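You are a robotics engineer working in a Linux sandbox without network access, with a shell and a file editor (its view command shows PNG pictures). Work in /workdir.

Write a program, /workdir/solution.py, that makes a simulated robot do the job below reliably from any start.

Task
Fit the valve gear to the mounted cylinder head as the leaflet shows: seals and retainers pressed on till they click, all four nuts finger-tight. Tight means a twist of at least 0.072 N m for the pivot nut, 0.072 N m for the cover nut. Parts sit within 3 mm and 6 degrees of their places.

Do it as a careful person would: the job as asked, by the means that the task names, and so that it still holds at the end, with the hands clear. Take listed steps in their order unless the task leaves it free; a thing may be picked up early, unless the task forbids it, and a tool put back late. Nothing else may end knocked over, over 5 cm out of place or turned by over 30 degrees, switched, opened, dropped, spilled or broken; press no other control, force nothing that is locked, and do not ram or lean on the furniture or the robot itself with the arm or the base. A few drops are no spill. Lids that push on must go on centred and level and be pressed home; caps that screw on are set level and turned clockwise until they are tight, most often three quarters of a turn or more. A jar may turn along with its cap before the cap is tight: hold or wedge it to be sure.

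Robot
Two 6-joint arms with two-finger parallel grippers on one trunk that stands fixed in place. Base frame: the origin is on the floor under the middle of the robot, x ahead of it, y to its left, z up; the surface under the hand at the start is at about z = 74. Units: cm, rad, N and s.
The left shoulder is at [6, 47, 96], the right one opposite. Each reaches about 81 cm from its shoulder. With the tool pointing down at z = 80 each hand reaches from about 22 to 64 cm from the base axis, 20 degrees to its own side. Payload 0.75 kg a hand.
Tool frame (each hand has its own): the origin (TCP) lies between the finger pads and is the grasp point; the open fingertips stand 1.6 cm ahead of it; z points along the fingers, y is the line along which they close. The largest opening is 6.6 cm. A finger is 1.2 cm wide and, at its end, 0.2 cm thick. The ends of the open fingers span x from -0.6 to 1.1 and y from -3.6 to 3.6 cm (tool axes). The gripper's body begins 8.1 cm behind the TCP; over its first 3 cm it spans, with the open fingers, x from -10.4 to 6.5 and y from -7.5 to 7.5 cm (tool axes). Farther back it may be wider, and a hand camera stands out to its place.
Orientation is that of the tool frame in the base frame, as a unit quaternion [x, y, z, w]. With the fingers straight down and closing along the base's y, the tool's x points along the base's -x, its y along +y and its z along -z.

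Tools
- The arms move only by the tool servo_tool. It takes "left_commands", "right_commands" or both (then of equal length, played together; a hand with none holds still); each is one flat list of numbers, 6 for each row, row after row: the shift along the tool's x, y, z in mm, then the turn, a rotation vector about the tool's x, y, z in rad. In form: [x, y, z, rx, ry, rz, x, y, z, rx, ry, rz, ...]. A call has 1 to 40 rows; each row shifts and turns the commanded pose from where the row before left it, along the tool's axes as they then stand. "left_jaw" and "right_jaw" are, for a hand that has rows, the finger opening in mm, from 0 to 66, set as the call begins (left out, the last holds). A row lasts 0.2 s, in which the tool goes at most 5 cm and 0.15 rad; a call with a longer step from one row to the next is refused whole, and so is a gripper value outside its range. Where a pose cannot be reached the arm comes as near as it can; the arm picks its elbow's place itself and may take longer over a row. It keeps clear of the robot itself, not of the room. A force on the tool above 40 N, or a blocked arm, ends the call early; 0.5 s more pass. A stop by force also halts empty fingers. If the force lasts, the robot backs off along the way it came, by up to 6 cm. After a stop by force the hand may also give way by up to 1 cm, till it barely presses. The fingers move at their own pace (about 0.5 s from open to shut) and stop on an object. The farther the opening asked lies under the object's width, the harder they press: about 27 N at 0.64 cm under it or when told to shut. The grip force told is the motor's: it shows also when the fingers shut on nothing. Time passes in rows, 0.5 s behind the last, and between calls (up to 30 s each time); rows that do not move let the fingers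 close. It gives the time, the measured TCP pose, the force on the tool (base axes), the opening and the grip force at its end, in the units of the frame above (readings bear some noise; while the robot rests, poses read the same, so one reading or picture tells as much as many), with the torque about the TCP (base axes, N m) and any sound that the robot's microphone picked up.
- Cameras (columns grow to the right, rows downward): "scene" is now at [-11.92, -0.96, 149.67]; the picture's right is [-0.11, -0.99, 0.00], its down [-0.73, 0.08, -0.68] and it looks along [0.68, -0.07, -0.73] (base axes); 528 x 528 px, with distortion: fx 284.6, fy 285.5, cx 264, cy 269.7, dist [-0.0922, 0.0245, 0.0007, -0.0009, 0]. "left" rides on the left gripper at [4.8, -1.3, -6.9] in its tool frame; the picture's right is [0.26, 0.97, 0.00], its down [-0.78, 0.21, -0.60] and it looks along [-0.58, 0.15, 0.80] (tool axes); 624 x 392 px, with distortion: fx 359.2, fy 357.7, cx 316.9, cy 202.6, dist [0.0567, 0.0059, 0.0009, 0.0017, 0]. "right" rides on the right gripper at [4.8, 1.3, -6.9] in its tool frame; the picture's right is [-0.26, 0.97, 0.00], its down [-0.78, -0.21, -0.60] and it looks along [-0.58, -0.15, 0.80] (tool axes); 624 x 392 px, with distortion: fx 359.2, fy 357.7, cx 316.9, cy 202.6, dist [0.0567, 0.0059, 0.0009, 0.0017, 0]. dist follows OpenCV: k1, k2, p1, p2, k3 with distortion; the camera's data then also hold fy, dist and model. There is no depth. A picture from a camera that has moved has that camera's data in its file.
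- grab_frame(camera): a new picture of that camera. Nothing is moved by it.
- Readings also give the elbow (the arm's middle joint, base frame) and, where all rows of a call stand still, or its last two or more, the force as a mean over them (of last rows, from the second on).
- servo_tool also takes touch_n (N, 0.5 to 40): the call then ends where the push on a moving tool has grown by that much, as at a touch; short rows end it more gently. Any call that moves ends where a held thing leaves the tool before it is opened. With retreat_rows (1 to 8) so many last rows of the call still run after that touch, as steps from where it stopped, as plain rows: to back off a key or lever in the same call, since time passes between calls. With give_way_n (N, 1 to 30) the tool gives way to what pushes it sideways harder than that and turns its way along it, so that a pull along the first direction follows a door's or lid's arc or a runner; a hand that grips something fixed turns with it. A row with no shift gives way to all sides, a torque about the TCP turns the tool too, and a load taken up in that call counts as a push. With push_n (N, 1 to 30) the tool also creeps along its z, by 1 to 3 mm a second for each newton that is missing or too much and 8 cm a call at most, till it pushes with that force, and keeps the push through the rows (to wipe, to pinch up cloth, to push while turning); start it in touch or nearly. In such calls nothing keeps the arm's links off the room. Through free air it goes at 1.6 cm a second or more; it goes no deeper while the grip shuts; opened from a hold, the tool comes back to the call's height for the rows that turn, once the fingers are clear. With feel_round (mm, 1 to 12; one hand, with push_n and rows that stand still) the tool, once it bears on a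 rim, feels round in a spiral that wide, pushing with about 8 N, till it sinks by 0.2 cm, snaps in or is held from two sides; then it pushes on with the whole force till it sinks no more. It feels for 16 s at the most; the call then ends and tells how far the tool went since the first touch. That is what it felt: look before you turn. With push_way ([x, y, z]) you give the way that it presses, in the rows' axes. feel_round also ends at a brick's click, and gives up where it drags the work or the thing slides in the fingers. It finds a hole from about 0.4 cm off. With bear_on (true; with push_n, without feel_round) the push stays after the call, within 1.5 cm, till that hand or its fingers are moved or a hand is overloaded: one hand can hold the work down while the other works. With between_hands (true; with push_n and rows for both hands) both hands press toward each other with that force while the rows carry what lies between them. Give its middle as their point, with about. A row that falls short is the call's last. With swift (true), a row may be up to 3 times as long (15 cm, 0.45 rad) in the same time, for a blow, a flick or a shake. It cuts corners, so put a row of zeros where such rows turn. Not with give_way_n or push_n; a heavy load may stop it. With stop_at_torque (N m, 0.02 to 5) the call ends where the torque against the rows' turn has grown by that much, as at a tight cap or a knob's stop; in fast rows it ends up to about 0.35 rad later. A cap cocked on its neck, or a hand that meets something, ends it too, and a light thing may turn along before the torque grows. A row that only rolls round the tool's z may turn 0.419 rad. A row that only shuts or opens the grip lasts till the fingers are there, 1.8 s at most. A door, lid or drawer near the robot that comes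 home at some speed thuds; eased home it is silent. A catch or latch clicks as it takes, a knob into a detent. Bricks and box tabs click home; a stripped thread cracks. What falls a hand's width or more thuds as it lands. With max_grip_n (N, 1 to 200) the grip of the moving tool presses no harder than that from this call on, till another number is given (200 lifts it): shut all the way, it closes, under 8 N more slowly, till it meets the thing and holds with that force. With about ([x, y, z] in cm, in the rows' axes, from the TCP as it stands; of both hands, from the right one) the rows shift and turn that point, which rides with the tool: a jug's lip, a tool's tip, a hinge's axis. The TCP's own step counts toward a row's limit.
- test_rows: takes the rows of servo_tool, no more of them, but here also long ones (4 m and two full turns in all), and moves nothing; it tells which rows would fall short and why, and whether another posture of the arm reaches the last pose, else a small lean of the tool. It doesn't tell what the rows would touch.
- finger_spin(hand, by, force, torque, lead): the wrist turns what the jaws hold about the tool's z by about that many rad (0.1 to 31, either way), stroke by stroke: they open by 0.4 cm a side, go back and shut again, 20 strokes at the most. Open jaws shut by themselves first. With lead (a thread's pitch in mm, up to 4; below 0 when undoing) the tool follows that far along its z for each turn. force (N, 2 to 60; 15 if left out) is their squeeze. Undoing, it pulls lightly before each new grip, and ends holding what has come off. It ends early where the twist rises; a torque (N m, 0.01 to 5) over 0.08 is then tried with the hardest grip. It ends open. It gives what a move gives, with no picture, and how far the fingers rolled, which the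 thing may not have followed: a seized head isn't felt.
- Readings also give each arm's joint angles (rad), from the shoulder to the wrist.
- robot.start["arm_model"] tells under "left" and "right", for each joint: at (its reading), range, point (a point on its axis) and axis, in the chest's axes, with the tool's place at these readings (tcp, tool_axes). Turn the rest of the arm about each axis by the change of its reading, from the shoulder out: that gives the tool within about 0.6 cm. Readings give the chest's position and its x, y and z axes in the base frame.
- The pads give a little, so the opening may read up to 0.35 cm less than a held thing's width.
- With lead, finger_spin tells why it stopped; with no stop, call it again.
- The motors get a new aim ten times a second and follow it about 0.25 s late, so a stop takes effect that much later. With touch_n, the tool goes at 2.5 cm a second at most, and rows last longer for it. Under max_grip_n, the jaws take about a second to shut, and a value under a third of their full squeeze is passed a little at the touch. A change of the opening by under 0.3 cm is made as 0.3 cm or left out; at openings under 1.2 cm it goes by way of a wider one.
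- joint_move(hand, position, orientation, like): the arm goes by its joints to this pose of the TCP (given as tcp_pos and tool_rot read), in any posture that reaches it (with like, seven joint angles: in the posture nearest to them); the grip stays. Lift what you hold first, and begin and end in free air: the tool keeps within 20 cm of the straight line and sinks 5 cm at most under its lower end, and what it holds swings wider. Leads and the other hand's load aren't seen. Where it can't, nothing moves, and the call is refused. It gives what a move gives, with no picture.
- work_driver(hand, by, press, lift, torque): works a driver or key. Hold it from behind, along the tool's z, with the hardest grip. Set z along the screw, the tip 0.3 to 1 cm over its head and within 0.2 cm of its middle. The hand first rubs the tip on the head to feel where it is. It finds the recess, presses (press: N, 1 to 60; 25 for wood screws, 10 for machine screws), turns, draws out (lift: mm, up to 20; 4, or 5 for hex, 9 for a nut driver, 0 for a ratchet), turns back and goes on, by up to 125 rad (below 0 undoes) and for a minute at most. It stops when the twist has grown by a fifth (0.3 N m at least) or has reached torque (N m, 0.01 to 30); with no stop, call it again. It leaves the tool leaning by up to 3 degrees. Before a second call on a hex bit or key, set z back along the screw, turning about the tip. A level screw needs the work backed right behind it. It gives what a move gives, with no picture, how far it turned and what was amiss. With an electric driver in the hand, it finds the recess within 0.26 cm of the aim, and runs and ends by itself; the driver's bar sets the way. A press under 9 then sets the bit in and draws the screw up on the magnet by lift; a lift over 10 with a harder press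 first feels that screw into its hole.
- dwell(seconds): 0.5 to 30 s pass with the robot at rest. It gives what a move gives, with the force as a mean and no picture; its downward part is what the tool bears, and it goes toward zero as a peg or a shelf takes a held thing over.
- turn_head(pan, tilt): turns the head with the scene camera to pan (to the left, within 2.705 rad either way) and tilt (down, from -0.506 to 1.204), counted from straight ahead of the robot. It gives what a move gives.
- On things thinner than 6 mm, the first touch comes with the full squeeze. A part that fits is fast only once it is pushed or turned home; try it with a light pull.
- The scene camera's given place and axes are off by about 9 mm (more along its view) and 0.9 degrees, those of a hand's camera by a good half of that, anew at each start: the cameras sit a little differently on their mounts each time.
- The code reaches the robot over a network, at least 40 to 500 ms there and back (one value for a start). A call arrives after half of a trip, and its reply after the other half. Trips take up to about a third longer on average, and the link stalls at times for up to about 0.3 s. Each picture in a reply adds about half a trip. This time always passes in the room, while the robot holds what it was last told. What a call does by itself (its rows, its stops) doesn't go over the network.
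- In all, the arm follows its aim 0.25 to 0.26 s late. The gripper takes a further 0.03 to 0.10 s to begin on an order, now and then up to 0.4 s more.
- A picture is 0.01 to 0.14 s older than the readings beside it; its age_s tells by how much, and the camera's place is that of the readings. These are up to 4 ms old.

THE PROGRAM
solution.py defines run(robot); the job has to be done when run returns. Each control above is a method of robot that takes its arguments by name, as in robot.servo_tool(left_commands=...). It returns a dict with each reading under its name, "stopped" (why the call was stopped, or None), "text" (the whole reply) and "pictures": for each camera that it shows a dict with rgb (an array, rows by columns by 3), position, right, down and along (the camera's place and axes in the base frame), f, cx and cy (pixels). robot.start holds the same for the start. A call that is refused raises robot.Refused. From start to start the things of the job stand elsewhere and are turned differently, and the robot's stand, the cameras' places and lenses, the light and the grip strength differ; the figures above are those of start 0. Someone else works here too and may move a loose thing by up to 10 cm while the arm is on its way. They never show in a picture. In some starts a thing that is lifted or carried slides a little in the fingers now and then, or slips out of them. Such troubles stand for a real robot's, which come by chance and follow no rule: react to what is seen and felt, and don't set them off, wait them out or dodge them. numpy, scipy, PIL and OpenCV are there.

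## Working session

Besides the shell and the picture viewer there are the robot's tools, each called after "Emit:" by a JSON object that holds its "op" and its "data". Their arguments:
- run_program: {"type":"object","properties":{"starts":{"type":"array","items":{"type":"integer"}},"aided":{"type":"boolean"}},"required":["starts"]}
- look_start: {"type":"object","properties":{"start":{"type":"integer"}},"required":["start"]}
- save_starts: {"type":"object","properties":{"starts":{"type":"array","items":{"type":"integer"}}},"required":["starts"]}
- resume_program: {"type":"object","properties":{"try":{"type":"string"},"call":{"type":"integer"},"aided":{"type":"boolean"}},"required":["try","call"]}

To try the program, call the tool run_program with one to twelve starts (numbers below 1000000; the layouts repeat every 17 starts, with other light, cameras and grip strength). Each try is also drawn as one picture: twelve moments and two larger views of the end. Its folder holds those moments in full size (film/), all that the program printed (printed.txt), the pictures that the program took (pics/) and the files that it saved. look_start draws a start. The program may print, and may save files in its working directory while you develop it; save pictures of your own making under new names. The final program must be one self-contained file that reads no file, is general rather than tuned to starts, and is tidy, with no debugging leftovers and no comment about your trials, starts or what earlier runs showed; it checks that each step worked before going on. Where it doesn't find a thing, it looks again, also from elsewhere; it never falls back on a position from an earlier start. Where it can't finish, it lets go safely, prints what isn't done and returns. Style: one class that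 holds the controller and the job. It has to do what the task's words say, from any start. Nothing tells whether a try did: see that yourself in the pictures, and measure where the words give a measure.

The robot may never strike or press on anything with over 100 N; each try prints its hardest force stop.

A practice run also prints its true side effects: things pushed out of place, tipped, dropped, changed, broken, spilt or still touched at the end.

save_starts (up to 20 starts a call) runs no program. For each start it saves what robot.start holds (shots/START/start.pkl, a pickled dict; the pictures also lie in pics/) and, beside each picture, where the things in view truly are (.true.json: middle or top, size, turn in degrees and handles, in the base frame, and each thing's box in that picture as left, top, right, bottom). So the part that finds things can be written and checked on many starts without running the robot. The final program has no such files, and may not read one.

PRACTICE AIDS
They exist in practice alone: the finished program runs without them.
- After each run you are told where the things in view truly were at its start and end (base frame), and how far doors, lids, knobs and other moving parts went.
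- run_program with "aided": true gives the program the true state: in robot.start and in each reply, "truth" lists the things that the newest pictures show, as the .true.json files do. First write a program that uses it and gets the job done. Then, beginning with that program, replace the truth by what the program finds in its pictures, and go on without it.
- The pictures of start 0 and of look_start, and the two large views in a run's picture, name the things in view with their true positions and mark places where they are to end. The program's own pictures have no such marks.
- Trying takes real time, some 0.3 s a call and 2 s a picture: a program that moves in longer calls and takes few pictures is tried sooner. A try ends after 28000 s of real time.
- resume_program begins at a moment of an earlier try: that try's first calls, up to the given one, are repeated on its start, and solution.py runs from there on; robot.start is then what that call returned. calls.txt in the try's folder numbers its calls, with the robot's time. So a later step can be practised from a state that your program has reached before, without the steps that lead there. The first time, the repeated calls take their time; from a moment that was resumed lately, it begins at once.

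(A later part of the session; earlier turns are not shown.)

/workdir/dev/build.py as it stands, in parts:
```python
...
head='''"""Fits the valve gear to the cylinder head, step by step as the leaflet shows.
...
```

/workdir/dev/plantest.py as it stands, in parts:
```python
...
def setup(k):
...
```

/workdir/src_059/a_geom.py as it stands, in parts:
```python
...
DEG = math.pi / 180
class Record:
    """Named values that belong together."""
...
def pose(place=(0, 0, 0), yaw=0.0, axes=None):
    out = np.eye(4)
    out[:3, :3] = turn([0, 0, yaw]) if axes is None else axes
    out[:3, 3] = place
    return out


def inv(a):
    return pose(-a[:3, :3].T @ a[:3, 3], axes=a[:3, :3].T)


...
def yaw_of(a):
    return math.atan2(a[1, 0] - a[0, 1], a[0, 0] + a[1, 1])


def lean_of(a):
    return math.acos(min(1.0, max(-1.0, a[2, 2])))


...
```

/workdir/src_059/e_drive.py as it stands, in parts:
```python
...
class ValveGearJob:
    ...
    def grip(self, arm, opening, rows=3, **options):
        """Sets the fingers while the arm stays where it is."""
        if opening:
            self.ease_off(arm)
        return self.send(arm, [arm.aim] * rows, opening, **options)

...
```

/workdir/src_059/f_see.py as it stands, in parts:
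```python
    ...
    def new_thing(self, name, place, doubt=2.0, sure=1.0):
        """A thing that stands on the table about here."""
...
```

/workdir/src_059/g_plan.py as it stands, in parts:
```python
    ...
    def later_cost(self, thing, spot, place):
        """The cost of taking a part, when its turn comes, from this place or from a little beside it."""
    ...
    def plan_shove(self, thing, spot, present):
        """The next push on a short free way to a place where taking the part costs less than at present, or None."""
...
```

```bash
cd /workdir; cat src/j_job.py; cat dev/plantest.py; cat /tmp/s1.py
```

```text
    # -------------------------------------------------------------------------- the work

    def carry(self, thing, spot, plan):
        self.show_plan(plan, thing)
        self.tried = (plan.arm.name, plan.hold.kind)
        self.pick(thing, plan)
        if plan.end is None:
            self.put_aside(plan.arm)
        elif not plan.final:
            self.set_down(plan.arm, plan.end)
        elif "nut" in spot.name:
            self.start_nut(plan.arm, spot, plan.end)
        else:
            self.put_on(plan.arm, spot, plan.end)

    def free_up(self, thing, spot):
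        """Pushes a part over the bench till a hand can take it well; tells whether it was pushed."""
        name, pushes = thing.name, 0
        while pushes < 8:
            cost = self.later_cost(thing, spot, thing.pose)
            push = cost > AWKWARD and self.plan_shove(thing, spot, cost)
            if push:
                self.note("SHOVE", name, cost, thing.pose[:2, 3], push.shift, push.arm.name, "rod" if push.load else "fingers", 180 - lean_of(push.grip) / DEG, push.grip[2, 0] > 0)
                self.shove(thing, push)
                thing = min(self.loose(name), key=lambda other: norm(middle_of(other) - middle_of(thing)))
                pushes += 1
            elif cost == math.inf and self.loaded():
                self.put_aside(self.loaded())
            else:
                break
        return pushes > 0

    def loaded(self):
        """The arm that holds something, or None."""
        return next((arm for arm in self.arms if arm.holds), None)

    def look_ahead(self):
        """While a rod is still free to push with, brings the small parts for the later steps within reach."""
        self.tried, pushed = "look ahead", False
        for name in ("rocker", "pivot nut", "cover nut") * (self.shunned[self.tried] < 4):
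            for thing in self.loose(name):
                if thing in self.things:
                    pushed |= self.free_up(thing, [spot for spot in self.seats if spot.name == name][-1])
        self.shunned["look ahead"] += pushed

    def pass_on(self, arm, spot):
        """Takes the rod that a hand has pushed with to its seat, if that is due and within reach, or else back."""
        self.look(arm)
        rod, hold = arm.holds.thing, Record(place=inv(arm.holds.place), width=arm.holds.hold.width)
        rows = self.seatings(arm, hold.place, spot) if rod.name == spot.name else []
        _, end = self.cheapest(rows, lambda at: self.seat_cost(hold, at, spot, rod))
        self.note("PASS ON", rod.name, _)
        if end is None:
            self.put_aside(arm)
        else:
            self.put_on(arm, spot, end)

    def fetch(self, spot):
        """Takes a part from the bench a step on toward its seat."""
        if not self.loaded():
            self.seek(spot.name)
            if spot.name == "rod":
                self.look_ahead()
        if self.loaded():
            return self.pass_on(self.loaded(), spot)
        things = sorted(self.loose(spot.name), key=lambda thing: -thing.sure)[:self.needed()[spot.name]]
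        for thing in sorted(things, key=lambda thing: -thing.pose[1, 3] * spot.place[1, 3]):
            plan = self.plan_carry(thing, spot)
            if plan:
                return self.carry(thing, spot, plan)
        if not any(self.free_up(thing, spot) for thing in things):
            for thing in things:
                self.lose(thing, has_toppled(thing))
            raise Trouble(f"no hand can take the {spot.name}")

    def check(self, spot):
        """Inspects the part on a seat, and does what is still needed to get it home."""
        found = self.inspect(spot)
        if found.sure < SEEN:
            self.lose(spot.part, True)
            self.look_for_lost()
            if found.sure < 0.35 or not self.wanted()[spot.name]:
                raise Trouble(f"the {spot.name} is not on its seat")
        seated = self.is_seated(spot, found.offset)
        if seated and spot.name == "rocker":
            found.offset = pose(spot.place[:3, 3], yaw_of(found.offset))
        self.leave_on(spot, found.offset)
        if seated and spot.efforts >= ("nut" in spot.name) + 2 * (spot.name in PRESSED):
            spot.done = spot.name != "pivot nut" or self.check_rocker(spot)
        elif "nut" in spot.name:
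            self.turn_nut(spot)
        elif spot.name in PRESSED:
            self.press(spot)
        else:
            spot.part.base, spot.part.spread = None, np.array([0.3, 0.3, 0.3, 0.06, 0.06, spot.part.spread[5]])
            plan = self.plan_carry(spot.part, spot)
            if plan is None:
                raise Trouble(f"the {spot.name} is caught where no hand can take it")
            self.carry(spot.part, spot, plan)

    def check_rocker(self, nut):
        """Whether the rocker under a tight pivot nut is in line; if not, the nut is loosened to straighten it."""
        spot = next(spot for spot in self.seats if spot.name == "rocker" and spot.place[1, 3] == nut.place[1, 3])
        found, count = self.inspect(spot), self.shunned["straighten"]
        self.note("SKEW", found.sure >= SEEN and self.skew_of(spot, found) / DEG)
        if found.sure < SEEN or abs(self.skew_of(spot, found)) < (3.7 + 0.4 * count) * DEG:
            return True
        if count > 3:
            print("a rocker stays out of line")
            return True
        self.shunned["straighten"], nut.efforts = count + 1, 0
        self.turn_nut(nut, 1)
        self.straighten(spot)
        return False

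    def recover(self, spot):
        """After a setback, frees the hands: what is still held goes back on the bench."""
        for arm in (arm for arm in self.arms if not arm.parked):
            held = arm.holds
            self.call("dwell", seconds=1.0)
            if held:
                offset = inv(self.head.pose) @ self.tool(arm) @ held.place
                over_seat = norm((offset - spot.place)[:2, 3]) < 1.2
                if arm.opening > 0.4 * held.hold.width:
                    rise = (spot.entry + 1.3 if over_seat else 3.4) - offset[2, 3]
                    self.slide(arm, shifted(self.tool(arm), max(rise, 0.1) * UP), speed=0.5, free=False)
                    self.put_aside(arm)
                    continue
                arm.holds, held.thing.pose = None, self.head.pose @ offset
                self.lose(held.thing, True)
                if over_seat:
                    self.leave_on(spot, pose(spot.place[:3, 3], yaw_of(offset)))
            elif arm.squeeze > 3 and arm.opening > 0.2:
                self.grip(arm, arm.opening + 0.9)
            if self.clearance(self.tool(arm), arm.opening) < 1.5 or self.tool(arm)[2, 3] < TABLE + 5:
                self.back_off(arm)

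    def install(self, spot):
        """Gets a part home on its seat, meeting whatever goes wrong on the way."""
        self.shunned.clear()
        upset = False
        for _ in range(40):
            try:
                self.tried = None
                (self.recover if upset else self.check if spot.part else self.fetch)(spot)
                upset = False
            except SETBACKS as trouble:
                print(f"{trouble}; trying again")
                self.note("TROUBLE", trouble)
                self.shunned[self.tried] += 1
                upset = True
            if spot.done and not upset:
                return
        raise Trouble(f"the {spot.name} could not be fitted")

    def work(self):
        self.get_ready()
        try:
            self.survey()
        except SETBACKS as trouble:
            print(f"{trouble}; going on with what has been found")
        for spot in self.seats:
            self.install(spot)

    def withdraw(self):
        """Leaves what is still held on the bench, takes the hands away and tells what is not done."""
        undone = [spot for spot in self.seats if not spot.done]
        for _ in range(3):
            try:
                if undone and self.head:
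                    self.recover(undone[0])
                for arm in self.arms:
                    self.park(arm)
                break
            except SETBACKS as trouble:
                print(trouble)
        for arm in self.arms:
            if arm.holds:
                self.let_go(arm)
        print("not done: " + ", ".join(spot.name for spot in undone) if undone else "the valve gear is fitted")


def run(robot):
    job = ValveGearJob(robot)
    try:
        job.work()
    except SETBACKS as trouble:
        print(trouble)
    job.withdraw()
exec(open('/workdir/dev/devjob.py').read())
def truth_of(k):
    T={}
    for f in glob.glob(f'/workdir/shots/{k}/pics/*.true.json'):
        d=json.load(open(f)); T.update({str(t['centre']):t for t in (d if isinstance(d,list) else d.get('things',d))})
    for r in glob.glob('/workdir/runs/01[46]_start*'):
        if int(r.split('start')[1])%17==k:
            for f in sorted(glob.glob(r+'/v*.pkl'))[:8 if '014' in r else 99]: T.update({str(t['centre']):t for t in Loader(open(f,'rb')).load()['truth']})
    out=[]
    for t in T.values():
        if not any(o['name']==t['name'] and norm(np.subtract(o['centre'],t['centre']))<1 for o in out): out.append(t)
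    return out
def setup(k):
    J=ValveGearJob(Record(start=pickle.load(open(f'/workdir/shots/{k}/start.pkl','rb')))); J.note=lambda *a:None
    R=truth_of(k); T=[from_truth(t) for t in R if t['name'] in NAME]; rods=[p[:3,3] for n,p in T if n=='rod']; c=np.mean(rods,0); c[2]=74
    if len(rods)==1: c[1]=round((c[1]-22-2)/5)*5+24
    J.head=J.new_thing('head',pose(c+[9.5,-22,0])); J.things=[J.head,J.new_thing('stand',pose(c)),J.new_thing('sticks',J.head.pose@pose([3.1,-20.5,0]))]+[J.new_thing(n,p) for n,p in T]
    view=view_of(J.robot.start['pictures']['scene'],False); f=fit(view,head_form(),J.head.pose,[1.5,1.5,1,.02,.02,.02],reach=8); view.pose=J.head.pose@inv(f.pose)@view.pose
    b=J.spot_in_scene(view,"leaflet",[J.head.pose@pose([x,y,0],yaw*DEG) for x in(22,30) for y in(-12,0,12) for yaw in range(-20,21,4)],[2,2,.3,.01,.01,.1],24)
    J.things.append(J.new_thing('leaflet',b.pose))
    for t in J.things:
        if t.name=='rod': t.base=J.things[1]; t.offset=inv(t.base.pose)@t.pose
    J.seats=assembly(J.head)
    for a in J.arms: a.view=view_of(J.robot.start['pictures'][a.name])
    return J
if __name__=='__main__':
  for k in map(int,sys.argv[1:]):
    J=setup(k); print('== layout',k,J.head.pose[:2,3],len(J.things)-4,'parts'); T0=time.time()
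    for step in [J.seats]:
        for spot in step:
            c=[t for t in J.things if t.name==spot.name and t.seat is None]
            if not c: t=J.new_thing(spot.name,J.head.pose@spot.place); t.seat=spot; J.things.append(t); continue
            thing=max(c,key=lambda t:t.pose[1,3]*np.sign(spot.place[1,3])); out=''; t0=time.time(); at=thing.pose[:2,3]-J.head.pose[:2,3]; worst=0
            for leg in range(3):
                p=J.plan_carry(thing,spot)
                if p is None: out+=' NONE yaw %d'%np.degrees(yaw_of(thing.pose)); worst=99; break
                over=(p.hold.place[2,0]>0); tl=np.pi-lean_of(p.hold.place); hd=lambda P:round(np.degrees(bearing((P@p.hold.place)[:3,0]*(1 if over else -1)))); worst=max(worst,p.cost-2.5*(not p.final))
                out+=' [%s t%d %s c%.1f at%s h%d>%d'%(p.arm.name[0],round(tl/DEG),'AB'[int(over)]+' skew'*(p.hold.span>p.hold.width),p.cost,apply(p.hold.place,[0,0,1.6])[:2].round(1),hd(p.start),hd(p.end))
                if p.final: out+=' drop %.1f]'%(J.depth_for(p.end,p.hold.place,p.hold.width,spot,thing)[0]-spot.place[2,3]); break
                out+=' STAGE]'; thing.pose=p.end; thing.base=None
            thing.pose=J.head.pose@spot.place; thing.seat=spot
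            spot.part=thing
            try:
                if spot.name in PRESSED: J.note=lambda *a:notes.append(a); notes=[]; J.shunned.clear(); J.plan_press(spot); out+=' PRESS %s h%d t%d'%notes[0][1:]; J.shunned.clear()
                if 'nut' in spot.name: p=J.plan_strokes(spot,1.35); out+=' STROKES %s t%d %s %d'%(p.arm.name[0],round(p.tilt/DEG),'AB'[p.over],round(p.swing/DEG)); worst=max(worst,p.tilt/DEG/8)
            except Trouble as e: out+=str(e); worst=99
            if worst>4.5 or time.time()-t0>20: print('  %-9s %4.1fs'%(spot.name,time.time()-t0),at.round(1),out)
    print('  total %.0f s'%(time.time()-T0))
import os; os.environ['OMP_NUM_THREADS']='1'
__name__='x'
exec(open('/workdir/dev/plantest.py').read())
k=int(sys.argv[1]); J=setup(k); spot=J.seats[10]
r=max([t for t in J.things if t.name=='rocker'],key=lambda t:t.pose[0,3])
print('leaflet',J.things[-1].pose[:2,3],yaw_of(J.things[-1].pose)/DEG)
x,y,yaw={1:(60.3,22.2,-41),8:(62.2,6.5,89)}[k]
for dx,dy in((0,0),(0,1),(0,2),(1,0),(-1,0)):
    t0=time.time(); print(dx,dy,J.later_cost(r,spot,pose([x+dx,y+dy,74],(yaw+90)*DEG)),time.time()-t0)
```

```bash
cd /workdir; sed -n 270,335p src/g_plan.py
```

```text
        if thing.name == "rod":
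            poses = [hole.base.pose @ hole.place for hole in self.free_holes()]
        elif thing.name == "gasket":
            poses = [sticks.pose @ pose(0.8 * UP, yaw) for sticks in self.things if sticks.name == "sticks" for yaw in yaws]
        else:
            taken = self.footprints(thing)
            poses = [pose(place, yaw) for place in self.free_places(thing, 11) for yaw in yaws]
            poses = [place for place in poses if gap_to(thing.form, apply(inv(place), taken), 1.0) > 0.8]
        return [self.turns_of(place, PERIOD[thing.name] or 20 * DEG) for place in poses]

    def plan_righting(self, thing):
        """How to pinch a toppled part so that the hand can then turn it upright, or nearly."""
        rows, places = [], self.free_places(thing, 5)
        for arm, (point, line, width), side, tilt, over in itertools.product(
                self.arms, pinches_of(thing.name), (1, -1), np.array([10, 20, 30, 35, 40, 45]) * DEG, (0, 1)):
            across = thing.pose[:3, :3] @ line
            axes = tool_axes(bearing(across) + side * math.pi / 2, tilt, over)
            tool = pose(apply(thing.pose, point) - 1.1 * axes[:, 2], axes=axes)
            tool = shifted(tool, self.dip_of(tool, width) * UP)
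            grip, kind = inv(thing.pose) @ tool, (round(yaw_of(tool @ pose(axes=about_y(math.pi)))), over)
            left = max(self.slant_in_hand(thing, grip)[0] - 55 * DEG, 0)
            if abs(across[2]) < 0.25:
                cost = self.strain(arm, tool, shifted(tool, 1.8 * UP)) + tilt + 1.5 * self.shunned[arm.name, kind]
                hold = Record(place=grip, take=grip, width=width, span=width, kind=kind)
                rows.append((cost + (left / (30 * DEG)) ** 2, Record(arm=arm, hold=hold, start=thing.pose, end=None,
                                                                     final=False, left=left)))

        def further(plan):
            cost = self.reach_cost(plan.arm, thing, thing.pose, plan.hold.place, plan.hold.width)
            if cost < math.inf:
                cost += self.plan_release(plan.arm, thing, plan.hold.place, plan.hold.width, places)[0]
            return cost - (plan.left / (30 * DEG)) ** 2

        cost, plan = self.cheapest(sorted(rows, key=lambda row: row[0]), further)
        return plan and Record(**vars(plan), cost=cost)

    @staticmethod
    def slant_in_hand(thing, grip):
        """By what angle, and about which of the tool's axes, a held part leans when the fingers point down."""
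        top = grip[2, :3] * (-np.sign(grip[2, 2]) if thing.name in TWO_ENDED else 1)
        return math.acos(np.clip(-top[2], -1, 1)), unit(np.cross(-UP, top))

    def plan_release(self, arm, thing, grip, width, places):
        """The cost and the tool's pose for letting a part go low over the bench, as upright as the hand can hold it."""
        (slant, axis), rows = self.slant_in_hand(thing, grip), []
        for tilt in np.unique(np.minimum(np.arange(30, 66, 5) * DEG, slant)):
            tool = pose(axes=tool_axes(0, 0, 0) @ turn(-axis * tilt))
            part = apply(tool @ inv(grip), thing.form.corners)
            low = min(part[:, 2].min(), apply(tool, fingers_form(round(width + 1.2, 1)).corners)[:, 2].min(),
                      apply(tool, self.shell)[:, 2].min() - 1.0) - 0.15
            tool, fall = shifted(tool, [*-part.mean(0)[:2], -low]), part[:, 2].min() - low
            for place, yaw in itertools.product(places * bool(fall < 1.3), np.arange(0, 360, 20) * DEG):
                at = pose(place, yaw) @ tool
                cost = self.strain(arm, at, shifted(at, -2.5 * at[:3, 2]), shifted(at, 2 * UP))
                cost += 0.3 * max(self.head.pose[0, 3] - 13 - place[0], 0)
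                rows.append((cost + ((slant - tilt) / (30 * DEG)) ** 2 + 0.5 * fall, at))

        def crowding(at):
            gap = self.clearance(at, width + 1.2, thing, (thing.form, inv(grip)), 0.5)
            return 0.0 if gap >= 0.5 else math.inf

        return self.cheapest(sorted(rows, key=lambda row: row[0]), crowding)

    def later_cost(self, thing, spot, place):
        """The cost of taking a part, when its turn comes, from this place or from a little beside it."""
        things, earlier, worst = self.things, self.seats[:self.seats.index(spot)], 0.0
```

```bash
cd /workdir; sed -n 1,250p src/h_act.py
```

```text
    # ---------------------------------------------------------------- taking and leaving

    def aim_at(self, arm, point, distance, heading, tilt, over):
        """The tool's pose at which its camera has the point at this distance, just past the fingertips."""
        axes = tool_axes(heading, tilt, over)
        way = axes @ arm.mount[:3, :3] @ unit(np.array([0, 0.12, 1]))
        return pose(point - way * distance - axes @ arm.mount[:3, 3], axes=axes)

    def widest(self, tool, width, thing):
        """The widest useful opening that keeps the fingers off the neighbours."""
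        spares = (2.4, 1.8, 1.3)
        return width + next((spare for spare in spares if self.clearance(tool, width + spare, thing) > 0.6), 0.9)

    def locate(self, arm, thing, around=0.0):
        """Sights a thing from close by, a rod with its stand, and also what stands so far around it."""
        view, target = self.look(arm), thing.base or thing
        points = apply(target.pose, self.clouds[target.name][::7])
        in_view = sees(view, points, self.blockers(view, target)).mean() > 0.25
        least = (0.55 if has_toppled(target) else 0.65) * usual_score(target.name, target.pose)
        if not self.sight(view, target, least) and in_view:
            self.lose(target, False)
            self.tried = None
            raise Trouble(f"the {thing.name} is no longer where it was")
        if thing.base:
            self.find_lean(view, thing)
        for other in self.things:
            apart = norm((other.pose - thing.pose)[:2, 3]) - other.form.radius
            if other is not target and not other.base and other.name != "leaflet" and apart < around:
                self.sight(view, other, 0.8 * usual_score(other.name, other.pose))

    def find_lean(self, view, rod):
        """Finds how a rod leans within the play of its hole in the stand."""
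        upright = rod.base.pose @ pose(rod.offset[:3, 3], yaw_of(rod.offset))
        block = [(self.forms["stand"], rod.base.pose)]
        leans = [np.zeros(3)] + [level(angle * DEG) * 2.5 * DEG for angle in range(0, 360, 45)]
        fits = [fit(view, rod.form, upright, [0.05, 0.05, 0.03, 2 * DEG, 2 * DEG, 0.001], block, 5,
                    upright @ pose(axes=turn(lean)), 6) for lean in leans]
        found = max(fits, key=lambda f: (f.score - 0.4) * f.length - 0.5 * f.surprise ** 2)
        if found.score > 0.6 and found.length > 12:
            rod.offset = pose(rod.offset[:3, 3], axes=(inv(rod.base.pose) @ found.pose)[:3, :3])
            rod.pose = rod.base.pose @ rod.offset
        self.note("   lean", found.score, found.length, lean_of(found.pose) / DEG, self.true_near("rod", rod.pose))

    def pick(self, thing, plan):
        """Closes in on a thing by sight, takes it and lifts it."""
        arm, hold = plan.arm, plan.hold
        grip = inv(thing.pose) @ plan.start @ hold.take

        def grasp(rise=0.0):
            return shifted(thing.pose @ grip, (rise + self.dip_of(thing.pose @ grip, hold.span)) * UP)

        dip = self.dip_of(thing.pose @ grip, hold.span)
        self.travel(arm, self.stand_off(arm, grasp(), thing), max(hold.span + 2, 3.5))
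        self.locate(arm, thing, 4 + thing.form.radius)
        askew = norm(step_between(self.tool(arm), grasp())[3:]) > 12 * DEG
        sagged = thing.name == "gasket" and self.dip_of(thing.pose @ grip, hold.span) > dip + 0.08
        if askew or sagged or self.reach_cost(arm, thing, thing.pose, grip, hold.span, 0.06) == math.inf:
            self.shunned[self.tried] -= 0.7
            raise Trouble(f"the {thing.name} lies otherwise than it seemed from afar")
        self.slide(arm, grasp(1.3), opening=self.widest(grasp(), hold.span, thing))
        self.locate(arm, thing)
        self.slide(arm, grasp(0.4), speed=0.6)
        self.settle(arm, grasp(), 0.09, 0.09, tries=7)
        if thing.name == "gasket" and self.dip_of(thing.pose @ grip, hold.span) > 0.1:
            self.slide(arm, grasp(-0.2), push=-4 * UP)
            self.ease_off(arm)
        elif self.tool(arm)[2, 3] > grasp(0.12)[2, 3]:
            self.slide(arm, grasp(), speed=0.2, free=False)
        self.shut(arm, SQUEEZE.get(thing.name, 200))
        self.note("gripped", thing.name, arm.opening, arm.squeeze)
        if abs(arm.opening - hold.width) > 0.4:
            self.grip(arm, hold.span + 0.9)
            self.shunned[thing.name] += 1
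            if not thing.seat:
                self.lose(thing, True)
            raise Trouble(f"the fingers missed the {thing.name}")
        self.forget(thing)
        tool, tip = self.tool(arm), pose([0, 0, 1.4])
        slip = np.kron(np.eye(2), tool[:3, :3].T) @ step_between(tool @ tip, thing.pose @ grip @ tip)
        slip *= [1, 0, 1, 0, 1, 0]
        arm.holds = Record(thing=thing, hold=hold, seen=False, place=nudged(tip, slip) @ inv(tip) @ inv(hold.place))
        self.slide(arm, shifted(tool, self.rise_of(thing) * (thing.pose[:3, 2] if thing.base else UP)), speed=0.7, free=False)

    def back_off(self, arm, rise=1.5):
        """Draws the empty hand up and back from where it worked."""
        tool, best = self.tool(arm), (-math.inf, None)
        for up, back in ((rise + 1, 3), (rise + 3, 0), (1, rise + 3), (rise + 1, 1), (0, rise + 2), (1, 1)):
            goal = shifted(tool, up * UP - back * tool[:3, 2])
            path = self.line(arm, [goal])
            if path is not None:
                room = min(self.clearance(blend(tool, goal, share), arm.opening, limit=0.6) for share in (0.2, 0.4, 0.7, 1))
                best = max(best, (room + 0.01 * (up + back), path), key=lambda row: row[0])
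        self.glide(arm, best[1] or [arm.q - [0, 0.06, 0, 0, 0, 0]], 1.2, free=False)

    def let_go(self, arm, spare=0.7):
        held, arm.holds = arm.holds, None
        self.grip(arm, held.hold.width + spare)

    def set_down(self, arm, place):
        """Stands the held thing on the table, a rod in its stand."""
        held = arm.holds
        if held.thing.name == "rod":
            hole = min(self.free_holes(), key=lambda hole: norm((hole.base.pose @ hole.place - place)[:2, 3]))
            return self.put_on(arm, hole, place)

        def goal(rise):
            tool = shifted(place, rise * UP) @ inv(held.place)
            return shifted(tool, self.dip_of(tool, held.hold.width) * UP)

        self.travel(arm, goal(2.0))
        self.look(arm)
        self.slide(arm, goal(0.4), speed=0.6)
        self.slide(arm, goal(-0.1), speed=0.2, free=False)
        self.let_go(arm, 0.9)
        self.things.append(self.new_thing(held.thing.name, place, 0.5))
        self.back_off(arm)

    def put_aside(self, arm):
        """Leaves the held thing on a free place, as upright as the way it lies in the fingers allows."""
        self.look(arm)
        thing, grip, width = arm.holds.thing, inv(arm.holds.place), arm.holds.hold.width
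        rows = [(strain + 0.03 * norm((place - thing.pose)[:2, 3]), place) for turns in self.free_poses(thing)
                for strain, place in self.choices(arm, grip, turns, rise=2.0)[:3]]
        _, place = self.cheapest(sorted(rows, key=lambda row: row[0])[:60],
                                 lambda at: self.reach_cost(arm, thing, at, grip, width, -0.3))
        if place is not None:
            return self.set_down(arm, place)
        _, tool = self.plan_release(arm, thing, grip, width, self.free_places(thing, 8))
        self.travel(arm, None if tool is None else shifted(tool, 2 * UP))
        self.slide(arm, tool, speed=0.4)
        self.let_go(arm, 1.2)
        thing.pose = tool @ inv(grip)
        self.lose(thing, True)
        self.slide(arm, shifted(tool, -2.5 * tool[:3, 2]), speed=0.5, free=False)
        self.back_off(arm)

    def shove(self, thing, push):
        """Pushes a part a little way over the bench and finds it again."""
        arm, was = push.arm, middle_of(thing)
        if push.rod:
            self.pick(push.rod, push)
        self.travel(arm, shifted(push.place @ push.grip, 3.5 * UP), None if arm.holds else 3.5)
        self.locate(arm, thing, 3)
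        if arm.holds:
            arm.holds.base = self.head
            self.post_watch(arm, push.place @ push.grip)
            self.take_aim(arm)
        grip = pose(0.25 * UP) @ inv(arm.holds.place) if arm.holds else push.grip
        start = shifted(push.place @ grip, (middle_of(thing) - was) * [1, 1, 0])
        self.slide(arm, shifted(start, 1.5 * UP), speed=0.5, opening=None if arm.holds else 0.0, pause=4)
        self.slide(arm, shifted(start, 0.3 * UP), speed=0.3, free=False)
        self.settle(arm, start, 0.12, 0.1, inv(grip)[:3, 3], free=False)
        ran = self.slide(arm, shifted(start, push.shift), speed=0.3, free=False)
        end = shifted(self.tool(arm), -0.6 * unit(push.shift))
        thing.pose = shifted(thing.pose, (end - start)[:3, 3] * [1, 1, 0])
        self.lose(thing, thing.name == "spring" or has_toppled(thing))
        self.slide(arm, end, shifted(end, 3.5 * UP), speed=0.5, free=False)
        if not ran:
            self.shunned[arm.name, "push"] += 1
            raise Trouble(f"the hand met something while pushing the {thing.name}")
        self.seek(thing.name)

    # ------------------------------------------------------------------------- fitting

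    @staticmethod
    def goal(arm, z, aside=(0, 0), yaw=0.0):
        """The tool's pose at which the held part stands over its seat at this height."""
        held = arm.holds
        return held.frame @ shifted(held.seated, [*aside, z - held.seated[2, 3]]) @ pose(yaw=yaw) @ inv(held.place)

    @staticmethod
    def marks_of(arm):
        """The points of the held part that have to meet a stud or a hole."""
        return EARS if arm.holds.thing.name == "gasket" else np.zeros((1, 3))

    def height(self, arm, pick=max):
        """How high the held part is over its base; of the gasket, one ear is picked."""
        held = arm.holds
        return pick(apply(inv(held.frame) @ self.tool(arm) @ held.place, self.marks_of(arm))[:, 2])

    def is_past(self, arm, gate, depth, slack):
        """Whether the held part is so far under a height; a rod or the gasket must also be in line with its seat."""
        held, marks = arm.holds, self.marks_of(arm)
        offset = inv(held.frame @ held.seated) @ self.tool(arm) @ held.place
        along = (gate - self.height(arm)) * offset[:3, 2] * (held.thing.name == "rod")
        miss = np.linalg.norm((apply(offset, marks) + along - marks)[:, :2], axis=1).max()
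        in_line = held.thing.name not in WATCHED or miss < (slack if held.checked else 0.7)
        return self.height(arm) < gate - depth and in_line

    @staticmethod
    def is_rolling(arm, angle):
        """Whether the hand holds the gasket, and that has rolled in the fingers by more than this."""
        return arm.holds.thing.name == "gasket" and lean_of(arm.holds.place @ arm.holds.hold.place) > angle

    def post_watch(self, arm, goal):
        """Has the other hand's camera watch this hand on its way to a pose, if there is room for it."""
        post = self.plan_watch(arm, goal)
        if post is not None:
            self.swing(self.partner(arm), post, 6.6)

    def take_aim(self, arm):
        """Looks how the held part stands to its base, also with the other hand's camera if that is watching."""
        held, other = arm.holds, None if self.partner(arm).parked else self.watch(arm)
        view = self.look(arm)
        held.frame = self.pose_in(view, held.base)
        held.checked = bool(other) and self.cross_check(view, other)
        if not (view.shows_load or held.checked):
            raise Trouble(f"the {held.thing.name} does not show between the fingers")

    def leave_on(self, spot, offset):
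        """Notes that a seat now has a part, which has this pose in its base's frame."""
        self.forget(spot.part)
        spot.part = self.new_thing(spot.name, spot.base.pose @ offset)
        spot.part.seat, spot.part.base, spot.part.offset = spot if spot.base is self.head else None, spot.base, offset
        self.things.append(spot.part)

    def pass_gate(self, arm, spot, gate):
        """Eases the held part past a stud's tip, a step or a hole's rim; tells whether it went."""
        tight, limp, depth = gate != spot.entry, spot.name == "gasket", 0.55 + 2 * spot.sway
        for attempt in range(8):
            aside = level(attempt * 2.4)[:2] * max(0.06, 0.6 * spot.sway) * math.sqrt(max(attempt - 1, 0))
            self.slide(arm, self.goal(arm, gate + 0.4, aside), speed=0.5, free=not tight)
            self.settle(arm, self.goal(arm, gate + 0.3, aside), 0.06, 0.25, arm.holds.place[:3, 3], tries=3 + 3 * limp, free=False)
            self.state(arm, "over %.2f" % gate)
            if spot.sway:
                self.wiggle(arm, self.goal(arm, gate - 0.6, aside), spot.sway, 8)
            elif (attempt or tight) and not limp:
                self.wiggle(arm, self.goal(arm, gate - 0.25, aside), 0.09, 4)
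            else:
                self.slide(arm, self.goal(arm, gate - 0.15, aside), speed=0.15, free=False)
            self.slide(arm, self.goal(arm, gate - depth, aside), speed=0.15, free=False)
            self.take_aim(arm)
            self.state(arm, "past")
            if self.is_past(arm, gate, 0.6 * depth, 0.35):
                return True
            self.lift_over(arm, gate)
            if self.is_rolling(arm, 9 * DEG):
                break
        return False

    def lift_over(self, arm, gate):
        self.slide(arm, shifted(self.tool(arm), (gate + 0.6 - self.height(arm, min)) * UP), speed=0.5, free=False)
        self.take_aim(arm)

    def lead_down(self, arm, spot, lowest):
        """Takes a part that has passed its gates as low as it goes; tells whether it is still past them."""
        limp = spot.name == "gasket"
        while self.height(arm) > lowest + 0.25:
            was = self.height(arm)
```

```bash
cd /workdir; sed -n 250,500p src/h_act.py; ls runs | grep 059
```

```text
            was = self.height(arm)
            path = self.line(arm, [self.goal(arm, max(was - 1.0, lowest))])
            if path is None:
                break
            self.glide(arm, path, 0.25, free=False)
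            if limp:
                self.take_aim(arm)
            self.state(arm, "down")
            if was - self.height(arm) < 0.4 * min(was - lowest, 1.0) or self.is_rolling(arm, 14 * DEG):
                if spot.name == "rod":
                    self.take_aim(arm)
                break
        depth = 0.2 if limp or arm.holds.checked else min(spot.gates[-1] - lowest - 0.3, 1.2)
        return spot.name not in WATCHED or self.is_past(arm, spot.gates[-1], depth, 0.7)

    def bring_over(self, arm, spot, end):
        """Carries the held part to just above what leads it to its seat."""
        held = arm.holds
        held.base, held.frame, held.seated = spot.base, spot.base.pose, inv(spot.base.pose) @ end
        self.travel(arm, self.goal(arm, spot.entry + 1.3))
        self.take_aim(arm)
        self.slide(arm, self.goal(arm, spot.entry + 0.7), speed=0.6)
        if spot.name in WATCHED:
            self.post_watch(arm, self.goal(arm, spot.leave))
        self.take_aim(arm)

    def put_on(self, arm, spot, end):
        """Leads the held part down to its seat, or as near to it as the fingers can go, and lets go."""
        held = arm.holds
        self.bring_over(arm, spot, end)
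        lowest = self.depth_for(spot.base.pose @ held.seated, inv(held.place), held.hold.width - 0.2, spot)[0]
        if lowest > spot.gates[-1]:
            raise Trouble(f"the {spot.name} has shifted too far in the fingers")
        lowest = min(lowest, spot.gates[-1] - 0.55)
        self.sounds.clear()
        for tries_left in (2, 1, 0):
            passed = all(self.pass_gate(arm, spot, gate) for gate in spot.gates)
            if passed and self.lead_down(arm, spot, lowest):
                break
            if not (passed and tries_left):
                raise Trouble(f"the {spot.name} does not go on")
            self.lift_over(arm, spot.entry)
        self.let_go(arm)
        self.leave_on(spot, held.seated)
        self.back_off(arm, 1.5 if spot.name in PRESSED else 3)
        if spot.name in PRESSED:
            self.press(spot)

    def press(self, spot):
        """Presses a part down with both fingertips, harder and harder, till it clicks."""
        arm, axes = self.plan_press(spot)
        self.travel(arm, pressing_pose(spot, self.head.pose, axes, spot.entry + 1.2), 2.6)
        head = self.pose_in(self.look(arm), self.head)
        top = pressing_pose(spot, head, axes, spot.place[2, 3])
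        self.slide(arm, pressing_pose(spot, head, axes, spot.entry + 0.5), speed=0.6, opening=PRESSED[spot.name][1], pause=4)
        self.slide(arm, shifted(top, 0.7 * UP), speed=0.3, free=False)
        self.settle(arm, shifted(top, 0.5 * UP), 0.07, 0.3, tries=3, free=False)
        self.slide(arm, top, speed=0.2, free=False)
        slid = False
        for force in (6, 12, 18, 24, 30 + 4 * min(spot.efforts, 2)):
            ran = self.slide(arm, top, push=-force * UP) if not (self.clicked() or slid) else False
            slid = arm.opening > PRESSED[spot.name][1] + 0.2 or self.tool(arm)[2, 3] < top[2, 3] - 0.7
            self.note("    press", force, step_between(top, self.tool(arm))[:3] * 10, arm.force, arm.opening)
            if not ran:
                break
        spot.done, spot.efforts = self.clicked(), spot.efforts + (not slid)
        if slid:
            self.grip(arm, grips_of(spot.name)[0][4] + 0.5)
        self.slide(arm, shifted(top, 0.5 * UP), speed=0.3, free=False)
        self.slide(arm, pressing_pose(spot, head, axes, spot.entry + 0.3), speed=0.6, free=False)
        self.back_off(arm, 2)

    def clicked(self):
        return "snap" in self.sounds or "click" in self.sounds

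    # ---------------------------------------------------------------------------- nuts

    def start_nut(self, arm, spot, end):
        """Sets the held nut on its stud and turns it till the thread holds it against a light pull."""
        held = arm.holds
        self.bring_over(arm, spot, end)
        for attempt in range(8):
            aside = level(attempt * 2.4)[:2] * 0.06 * math.sqrt(max(attempt - 1, 0))
            self.slide(arm, self.goal(arm, spot.entry + 0.4, aside), speed=0.5)
            self.settle(arm, self.goal(arm, spot.entry + 0.3, aside), 0.05, 0.25, held.place[:3, 3], tries=4, free=False)
            self.wiggle(arm, self.goal(arm, spot.leave - 0.2, aside), 0.07 if attempt else 0.03, 3)
            self.state(arm, "on")
            yaw = -FIRST_TURN
            if not self.slide(arm, *(self.goal(arm, spot.leave - 0.25, aside, yaw * k / 6) for k in range(1, 7)),
                              speed=2.5, free=False):
                yaw = yaw_of(inv(held.frame @ held.seated) @ self.tool(arm) @ held.place) + 12 * DEG
            self.state(arm, "turned")
            self.slide(arm, self.goal(arm, spot.leave + 0.6, aside, yaw), speed=0.15, free=False)
            self.take_aim(arm)
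            self.state(arm, "pulled")
            if self.height(arm) < spot.leave + 0.27:
                self.slide(arm, self.goal(arm, spot.leave, aside, yaw), speed=0.3, free=False)
                self.let_go(arm, 0.9)
                self.leave_on(spot, shifted(held.seated, (spot.leave - spot.place[2, 3]) * UP) @ pose(yaw=yaw))
                self.back_off(arm, 1.0)
                return
            self.slide(arm, *(self.goal(arm, spot.entry + 0.8, yaw=yaw * k / 6) for k in range(6, -1, -1)), speed=3)
            self.take_aim(arm)
        raise Trouble(f"the {spot.name} does not take the thread")

    def turn_nut(self, spot, way=-1):
        """Turns a nut by strokes till it stands still and its corners force a firm grip apart; way 1 loosens it."""
        nut, (*_, flats, width, _) = spot.part, grips_of(spot.name)[0]
        plan = self.plan_strokes(spot, width)
        arm, head, z, trim, misses = plan.arm, self.head.pose, max(nut.offset[2, 3], spot.place[2, 3]), 0.0, 0
        start, end = plan.middle - way * plan.swing / 2, plan.middle + way * plan.swing / 2
        self.note("STROKES", arm.name, np.degrees([plan.tilt, start, end]), plan.over)

        def at(heading, rise=0.0):
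            return shifted(stroke_pose(spot, head, z, heading, plan.tilt, plan.over), (trim + rise) * UP)

        def swing_to(heading):
            now = plan.middle + yaw_of(self.tool(arm) @ inv(at(plan.middle)))
            headings = np.linspace(now, heading, int(abs(heading - now) / (8 * DEG)) + 2)[1:]
            self.slide(arm, *map(at, headings), speed=4, free=False)
            return arm.opening

        first = start + way * ((way * (yaw_of(nut.pose) + flats - start) + 5 * DEG) % (60 * DEG) - 5 * DEG)
        firm, turned = way > 0, 0.0
        self.travel(arm, at(first, 1.8), width + 1.1)
        head = self.pose_in(self.look(arm), self.head)
        self.slide(arm, at(first, 0.3), speed=0.5)
        for _ in range(90):
            self.settle(arm, at(first), 0.12, 0.2, turned=3 * DEG, tries=4, free=False)
            high = (apply(self.tool(arm), [0, 0, 1.6]) - apply(at(first), [0, 0, 1.6]))[2]
            for rows in (5, 2):
                if high > -0.28 and arm.opening > width + 0.12:
                    self.grip(arm, 0, rows, max_grip_n=24 if firm else 16)
            gripped = -0.3 < arm.opening - width < 0.22
            stops = [first + way * angle * DEG for angle in ((2, 15, 30, 45) if firm else (25,))]
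            stops = [heading for heading in stops if way * (end - heading) > 0] + [end]
            widths = [*map(swing_to, stops)] if gripped else [arm.opening]
            self.grip(arm, width + 1.0, 2)
            self.stroked(_, widths, width, firm, z, trim, arm, high)
            if not gripped or min(widths) < width - 0.3 or max(widths) > width + 0.28:
                step, misses = 0.1 if min(widths) > width - 0.3 else -0.1, misses + 1
                trim = np.clip(trim + step * (high * step > -0.02), -0.4, 0.3)
                if misses > 15:
                    raise Trouble(f"the fingers keep missing the {spot.name}")
            elif firm and np.max(widths - np.minimum.accumulate(widths)) > 0.07:
                spot.efforts += way < 0
                break
            else:
                firm, turned = way > 0 or max(widths) > width + 0.03, turned + end - first
                z = max(z + PITCH * (end - first) / (2 * math.pi), spot.place[2, 3])
                if turned > 110 * DEG:
                    break
            first = start
            swing_to(first)
        self.leave_on(spot, shifted(nut.offset, (z - nut.offset[2, 3]) * UP))
        self.slide(arm, at(end, 1.2), speed=0.6, free=False)
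        self.back_off(arm, 1)

    def straighten(self, spot):
        """Turns a rocker back into line by closing the fingers gently on its valve arm."""
        arm, grip = self.plan_straighten(spot)
        self.travel(arm, shifted(self.head.pose @ grip, 2.5 * UP), 2.4)
        tool = self.pose_in(self.look(arm), self.head) @ grip
        self.slide(arm, shifted(tool, 0.4 * UP), speed=0.5, free=False)
        self.settle(arm, tool, 0.06, 0.12, free=False)
        self.shut(arm, 10)
        self.grip(arm, 2.2)
        self.slide(arm, shifted(tool, 2.5 * UP), speed=0.6, free=False)
        self.back_off(arm, 1)

    # ------------------------------------------------------------------------- checking

    def side_views(self, thing):
        """Rows of (free arm, tool pose) from which a thing's height shows, the best first."""
        point, rows = middle_of(thing), []
        point[2] = apply(thing.pose, thing.form.corners)[:, 2].max() - 0.5
        for arm, swerve, tilt, distance in itertools.product(self.arms, np.arange(-1.2, 1.3, 0.4), (5, 20), (16, 21)):
            heading = bearing(point - arm.links.shoulder) + swerve
            tool = self.aim_at(arm, point, distance + thing.form.radius, heading, tilt * DEG, 0)
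            if not arm.holds and self.strain(arm, tool) < 3 and self.clearance(tool, 6.6) >= 1.5:
                view = Record(**{**vars(arm.view), "pose": tool @ arm.mount, "held": [(fingers_form(6.6), inv(arm.mount))]})
                edge = outline(view, thing.form, thing.pose, self.blockers(view, thing))
                turning = np.abs(self.joints_for(arm, tool) - arm.q).max()
                rows.append((edge.weights @ np.abs(edge.jacobian[:, 2]) * (0.3 if arm.parked else 1 - 0.1 * turning), arm, tool))
        chosen = []
        for _, arm, tool in sorted(rows, key=lambda row: -row[0]):
            if all(norm(step_between(tool, other)[3:]) > 0.7 for _, other in chosen):
                chosen.append((arm, tool))
        return chosen

    @staticmethod
    def perches(spot):
        """The poses, from its seat, in which a part may have come to rest."""
        rises = np.arange(0, spot.entry + 0.3 - spot.place[2, 3], 0.3)
        yaws = (0, 15, 30, 45) if "nut" in spot.name else (-14, -7, 0, 7, 14) if spot.name == "rocker" else (0,)
        poses = [pose(rise * UP, yaw * DEG) for rise in rises for yaw in yaws]
        if spot.name == "gasket":
            for tilt, side, yaw in itertools.product(np.arange(-32, 33, 8) * DEG, (5.7, -5.7), (-8 * DEG, 0, 8 * DEG)):
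                ear = pose([0, side, 4.6 * abs(math.sin(tilt))], axes=about_z(yaw) @ about_y(tilt))
                poses.append(ear @ pose([0, -side, 0]))
            for tilt, x, z in itertools.product(np.arange(-30, 31, 10) * DEG, (-3, -1.5, 0, 1.5, 3), (2, 3.3, 4.6)):
                poses.append(pose([x, 0, z], axes=about_y(tilt)))
        return poses

    def inspect(self, spot):
        """Looks at a seat from the side; its part's pose in the head's frame and how sure that is."""
        thing, best = spot.part, Record(sure=0.0)
        seated = pose(spot.place[:3, 3], yaw_of(thing.offset))
        spread = [0.1, 0.1, 0.15, 0.05, 0.05, 0.1 if PERIOD[spot.name] else 0.001]
        for count, (arm, tool) in enumerate(self.side_views(thing)[:3]):
            self.travel(arm, tool, 6.6)
            view = self.look(arm)
            head, others = self.pose_in(view, self.head), self.blockers(view, thing)
            self.read_colours(view)
            fits = [fit(view, thing.form, head @ seated @ perch, spread, others, reach=4, tries=8) for perch in self.perches(spot)]
            for found in fits:
                found.view, found.head, found.offset = view, head, inv(head) @ found.pose
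                found.sure = found.score * self.tinted(view, spot.name, found.pose, others)
                found.sure += 0.05 * self.is_seated(spot, found.offset)
            self.inspected(view, spot, head, fits, max(fits, key=lambda f: f.sure))
            best = max(fits + [best], key=lambda f: f.sure)
            if best.sure > SEEN and (self.is_seated(spot, best.offset) or count or "nut" in spot.name):
                break
        return best

    def skew_of(self, spot, found):
        """By what angle a part that is clamped on its seat is turned there, in the view in which it was found."""
        spread, others = [0.02, 0.02, 0.03, 0.005, 0.005, 0.1], self.blockers(found.view, spot.part)
        priors = [found.head @ spot.place @ pose(yaw=yaw_of(found.offset) + angle * DEG) for angle in range(-6, 7, 3)]
        fits = [fit(found.view, spot.part.form, prior, spread, others, reach=4, tries=8) for prior in priors]
        return yaw_of(inv(found.head) @ max(fits, key=lambda f: f.score).pose)

    def tinted(self, view, name, place, others):
        """Up to 1, how well the pixels in which a part should show have its tint."""
        if name not in LOOKS or LOOKS[name][0] == "steel":
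            return 1.0
        points = apply(place, self.clouds[name][::3])
        u, v = np.round(project(view, points[sees(view, points, [(self.forms[name], place), *others])])).astype(int).T
        return min(0.4 + swell(view.tints[LOOKS[name][0]], 1)[v, u].sum() / (len(u) + 1) / LOOKS[name][1], 1.0)

    @staticmethod
    def is_seated(spot, offset):
        miss = step_between(spot.place, offset)
        turned = abs(wrap(yaw_of(offset), spot.period)) if spot.period else 0
        return bool(norm(miss[:2]) < 0.25 and abs(miss[2]) < 0.3 and lean_of(offset) < 5.5 * DEG and turned < 4.5 * DEG)
059_start170
059_start171
059_start172
059_start173
059_start177
059_start178
059_start179
059_start180
059_start181
059_start184
059_start185
059_start186
```

```bash
cd /workdir; cat dev/devjob.py | head -30; cat runs/059_start171/printed.txt; cat runs/059_start178/printed.txt; cat > /tmp/s2.py <<'EOF'
import os; os.environ['OMP_NUM_THREADS']='1'
__name__='x'
exec(open('/workdir/dev/plantest.py').read())
k=int(sys.argv[1]); J=setup(k); spot=J.seats[10]
for s in J.seats[:7]:
    c=[t for t in J.things if t.name==s.name and t.seat is None]
    t=c[0] if c else J.new_thing(s.name,J.head.pose@s.place)
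    if not c: J.things.append(t)
    t.pose=J.head.pose@s.place; t.seat=s; s.part=t; s.done=True; t.base=J.head; t.offset=s.place
for t in J.things: print(t.name,(t.pose[:2,3]-J.head.pose[:2,3]).round(1),round(yaw_of(t.pose)/DEG))
r=max([t for t in J.things if t.name=='rocker'],key=lambda t:t.pose[0,3])
J.note=lambda *a:print(*a)
t0=time.time(); c=J.later_cost(r,spot,r.pose); print('cost',c,time.time()-t0)
t0=time.time(); p=J.plan_shove(r,spot,c); print(time.time()-t0)
print(p.arm.name,p.shift,p.load is not None,180-lean_of(p.grip)/DEG,p.grip[2,0]>0)
if p.rod:
    p.arm.holds=Record(thing=p.rod,hold=p.hold,place=inv(p.hold.place)); J.things.remove(p.rod); p.arm.opening=0.6
x,y,yaw={1:(60.3,22.2,-41),8:(62.2,6.5,89)}[k]
r.pose=pose([x,y,74],(yaw+90)*DEG)
t0=time.time(); c=J.later_cost(r,spot,r.pose); print('cost',c,time.time()-t0)
t0=time.time(); p=J.plan_shove(r,spot,c); print(time.time()-t0)
print(p and (p.arm.name,p.shift,p.load is not None,180-lean_of(p.grip)/DEG,p.grip[2,0]>0))
EOF
(timeout 280 python3 /tmp/s2.py 1 > /tmp/o1.txt 2>&1 &) ; timeout 280 python3 /tmp/s2.py 8 > /tmp/o8.txt 2>&1; sleep 1; cat /tmp/o1.txt /tmp/o8.txt
```

```text
import sys,time,os; sys.path.insert(0,'/workdir/dev')
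from common import *
load(globals(),['a_geom.py','b_view.py','c_parts.py','d_arm.py'])
exec(compile(''.join(open('/workdir/src/'+f).read() for f in sorted(os.listdir('/workdir/src')) if f[0]>='e' and f.endswith('.py')),'job','exec'))
NAME={'stem seal':'seal','valve spring':'spring','spring retainer':'retainer','guide plate':'plate','push rod':'rod','rocker arm':'rocker','pivot nut':'pivot nut','cork gasket':'gasket','rocker cover':'cover','cover nut':'cover nut'}
def from_truth(t):
    n=NAME[t['name']]; yaw=(t['yaw']+90)*DEG; c=np.array(t['centre']); z=t['foot_top_z'][0]
    if n=='plate': c=c-level(yaw)*1.11
    if n=='gasket': z=c[2]-.1
    if n in('pivot nut','cover nut'): yaw=t['yaw']*DEG
    return n,pose([c[0],c[1],z],yaw)
class Loader(pickle.Unpickler):
    def find_class(s,m,n): return Record if n in('SimpleNamespace','Record') else super().find_class(m,n)
import types; sys.modules['rec']=types.ModuleType('rec'); sys.modules['rec'].Record=Record; Record.__module__='rec'
class Counting:
    def __init__(s,robot,job): s.r=robot; s.j=job; s.start=robot.start; s.Refused=getattr(robot,'Refused',KeyError)
    def __getattr__(s,name):
        def f(**kw):
            s.j.ncall+=1; r=getattr(s.r,name)(**kw); s.j.truth=r.get('truth') or s.j.truth; s.last=r
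            extra=[l for l in r['text'].split('\n') if not l.startswith(('left_','right_','chest','head pan','clock','right joints','left joints','stops so far'))]
            if extra and name!='grab_frame': s.j.note('  !!',name,str(extra)[:170])
            return r
        return f
class Dev(ValveGearJob):
    npic=0; ncall=0; truth=(); head0=None; PICS=True
    def __init__(s,robot):
        super().__init__(robot); s.robot=Counting(robot,s); s.truth=robot.start.get('truth',())
    def note(s,*a):
        if a[0]=='TROUBLE' and not isinstance(a[1],Trouble): import traceback; a+=('BUG',traceback.format_exc()[-600:])
        print('%.0f #%d'%(s.reply['clock'],s.ncall),*[np.round(x,2) if isinstance(x,(float,np.ndarray)) else x for x in a],flush=True,file=open('log.txt','a'))
no hand can take the rocker; trying again
no hand can take the rocker; trying again
no hand can take the rocker; trying again
no hand can take the rocker; trying again
no hand can take the rocker; trying again
no hand can take the rocker; trying again
no hand can take the rocker; trying again
no hand can take the rocker; trying again
no hand can take the rocker; trying again
no hand can take the rocker; trying again
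no hand can take the rocker; trying again
no hand can take the rocker; trying again
no hand can take the rocker; trying again
no hand can take the rocker; trying again
no hand can take the rocker; trying again
no hand can take the rocker; trying again
no hand can take the rocker; trying again
no hand can take the rocker; trying again
no hand can take the rocker; trying again
no hand can take the rocker; trying again
the rocker could not be fitted
not done: rocker, pivot nut, pivot nut, gasket, cover, cover nut, cover nut
the spring is no longer where it was; trying again
no hand can take the rocker; trying again
no hand can take the rocker; trying again
no hand can take the rocker; trying again
no hand can take the rocker; trying again
no hand can take the rocker; trying again
no hand can take the rocker; trying again
no hand can take the rocker; trying again
no hand can take the rocker; trying again
no hand can take the rocker; trying again
no hand can take the rocker; trying again
no hand can take the rocker; trying again
no hand can take the rocker; trying again
no hand can take the rocker; trying again
no hand can take the rocker; trying again
no hand can take the rocker; trying again
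no hand can take the rocker; trying again
no hand can take the rocker; trying again
no hand can take the rocker; trying again
no hand can take the rocker; trying again
no hand can take the rocker; trying again
the rocker could not be fitted
not done: rocker, pivot nut, pivot nut, gasket, cover, cover nut, cover nut
head [0. 0.] 0
stand [-9.5 22. ] 0
sticks [  3.1 -20.5] 0
spring [-2.3  2.2] 0
rod [-9.5 24. ] 0
rocker [ 9.  -3.1] 71
spring [-2.3 -2.2] 0
rod [-9.5 20. ] 0
rocker [-18.7 -14.9] -35
plate [0.4 0. ] 0
gasket [  3.7 -16.7] -7
cover [ 2.7 28.1] -97
seal [-2.3  2.2] 0
seal [-2.3 -2.2] 0
retainer [-2.3  2.2] 0
retainer [-2.3 -2.2] 0
pivot nut [-11.3   9.3] -110
cover nut [-10.1  -1.4] 15
cover nut [ 7.7 10.1] 98
pivot nut [-23.1 -25.1] -158
leaflet [29.8  3. ] 7
cost inf 0.20064330101013184
  shove option 3.0 -67 5.193226241138095 5.949948141719213
  shove option 4.5 -67 9.005334561252228 1.9095532937410713
  shove option 6.0 -67 9.005334561252228 1.8603218351289703
  shove option 7.5 -67 9.005334561252228 1.8417978953991216
28.078097105026245
left [ 1.4  -3.37  0.  ] True 40.0 False
cost inf 0.1402757167816162
  shove option 6.0 68 0.2557565862869102 5.701889649421728
27.968116283416748
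('left', array([1.59, 3.83, 0.  ]), True, 40.0, np.False_)
```

```bash
cd /workdir; sleep 5; cat /tmp/o1.txt; ls runs/059_start178/pics | sed 's/\..*//' | sort -u | tr '\n' ' ' | head -c 3000; echo; sed -n 1,5p runs/059_start178/calls.txt
```

```text
000_left 000_right 000_scene 006_scene 009_left 012_left 015_left 018_left 022_right 025_right 028_right 031_right 034_right 037_right 040_right 043_right 047_left 050_left 052_left 055_left 057_left 060_left 063_left 066_left 068_left 071_left 074_left 076_left 079_left 082_left 084_left 087_left 090_right 094_left 096_left 104_left 106_left 113_left 118_left 131_right 134_right 141_right 143_right 148_right 152_right 163_left 165_left 174_left 176_left 183_left 191_left 194_left 197_left 200_right 202_right 210_right 212_right 216_right 224_right 227_left 229_left 241_left 243_left 248_left 250_left 254_left 258_left 271_right 273_right 281_right 283_right 287_right 291_right 304_right 306_right 316_right 318_right 324_right 328_right 330_right 338_right 342_right 345_right 347_right 355_right 357_left 358_right 367_right 369_right 372_right 376_right 378_left 379_right 388_right 392_right 394_left 395_right 403_right 405_right 408_left 409_right 418_left 422_right 424_left 425_right 434_right 438_right 440_left 441_right 450_left 452_left 453_right 456_right 460_left 461_right 470_left 471_right 479_left 481_left 490_left 492_right 493_left 505_left 507_left 508_left 512_left 515_right 516_left 523_right 524_left 532_left 534_left 541_left 544_right 545_left 549_right 550_left 557_right 558_left 568_right 572_left 574_left 581_left 584_right 585_left 590_right 591_left 598_right 599_left 609_left 611_left 614_left 622_left 624_left 631_left 636_left 639_left 642_left 645_left 649_left 652_left 655_left 658_left 661_left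 664_left 667_left 671_left 674_left 677_left 680_left 682_left 685_left 687_left 689_left 692_left 694_left 698_left 701_left 703_left 706_left 
1 1.3 s joint_move
2 2.4 s joint_move
3 5.2 s servo_tool
4 8.2 s servo_tool
5 8.6 s grab_frame
```

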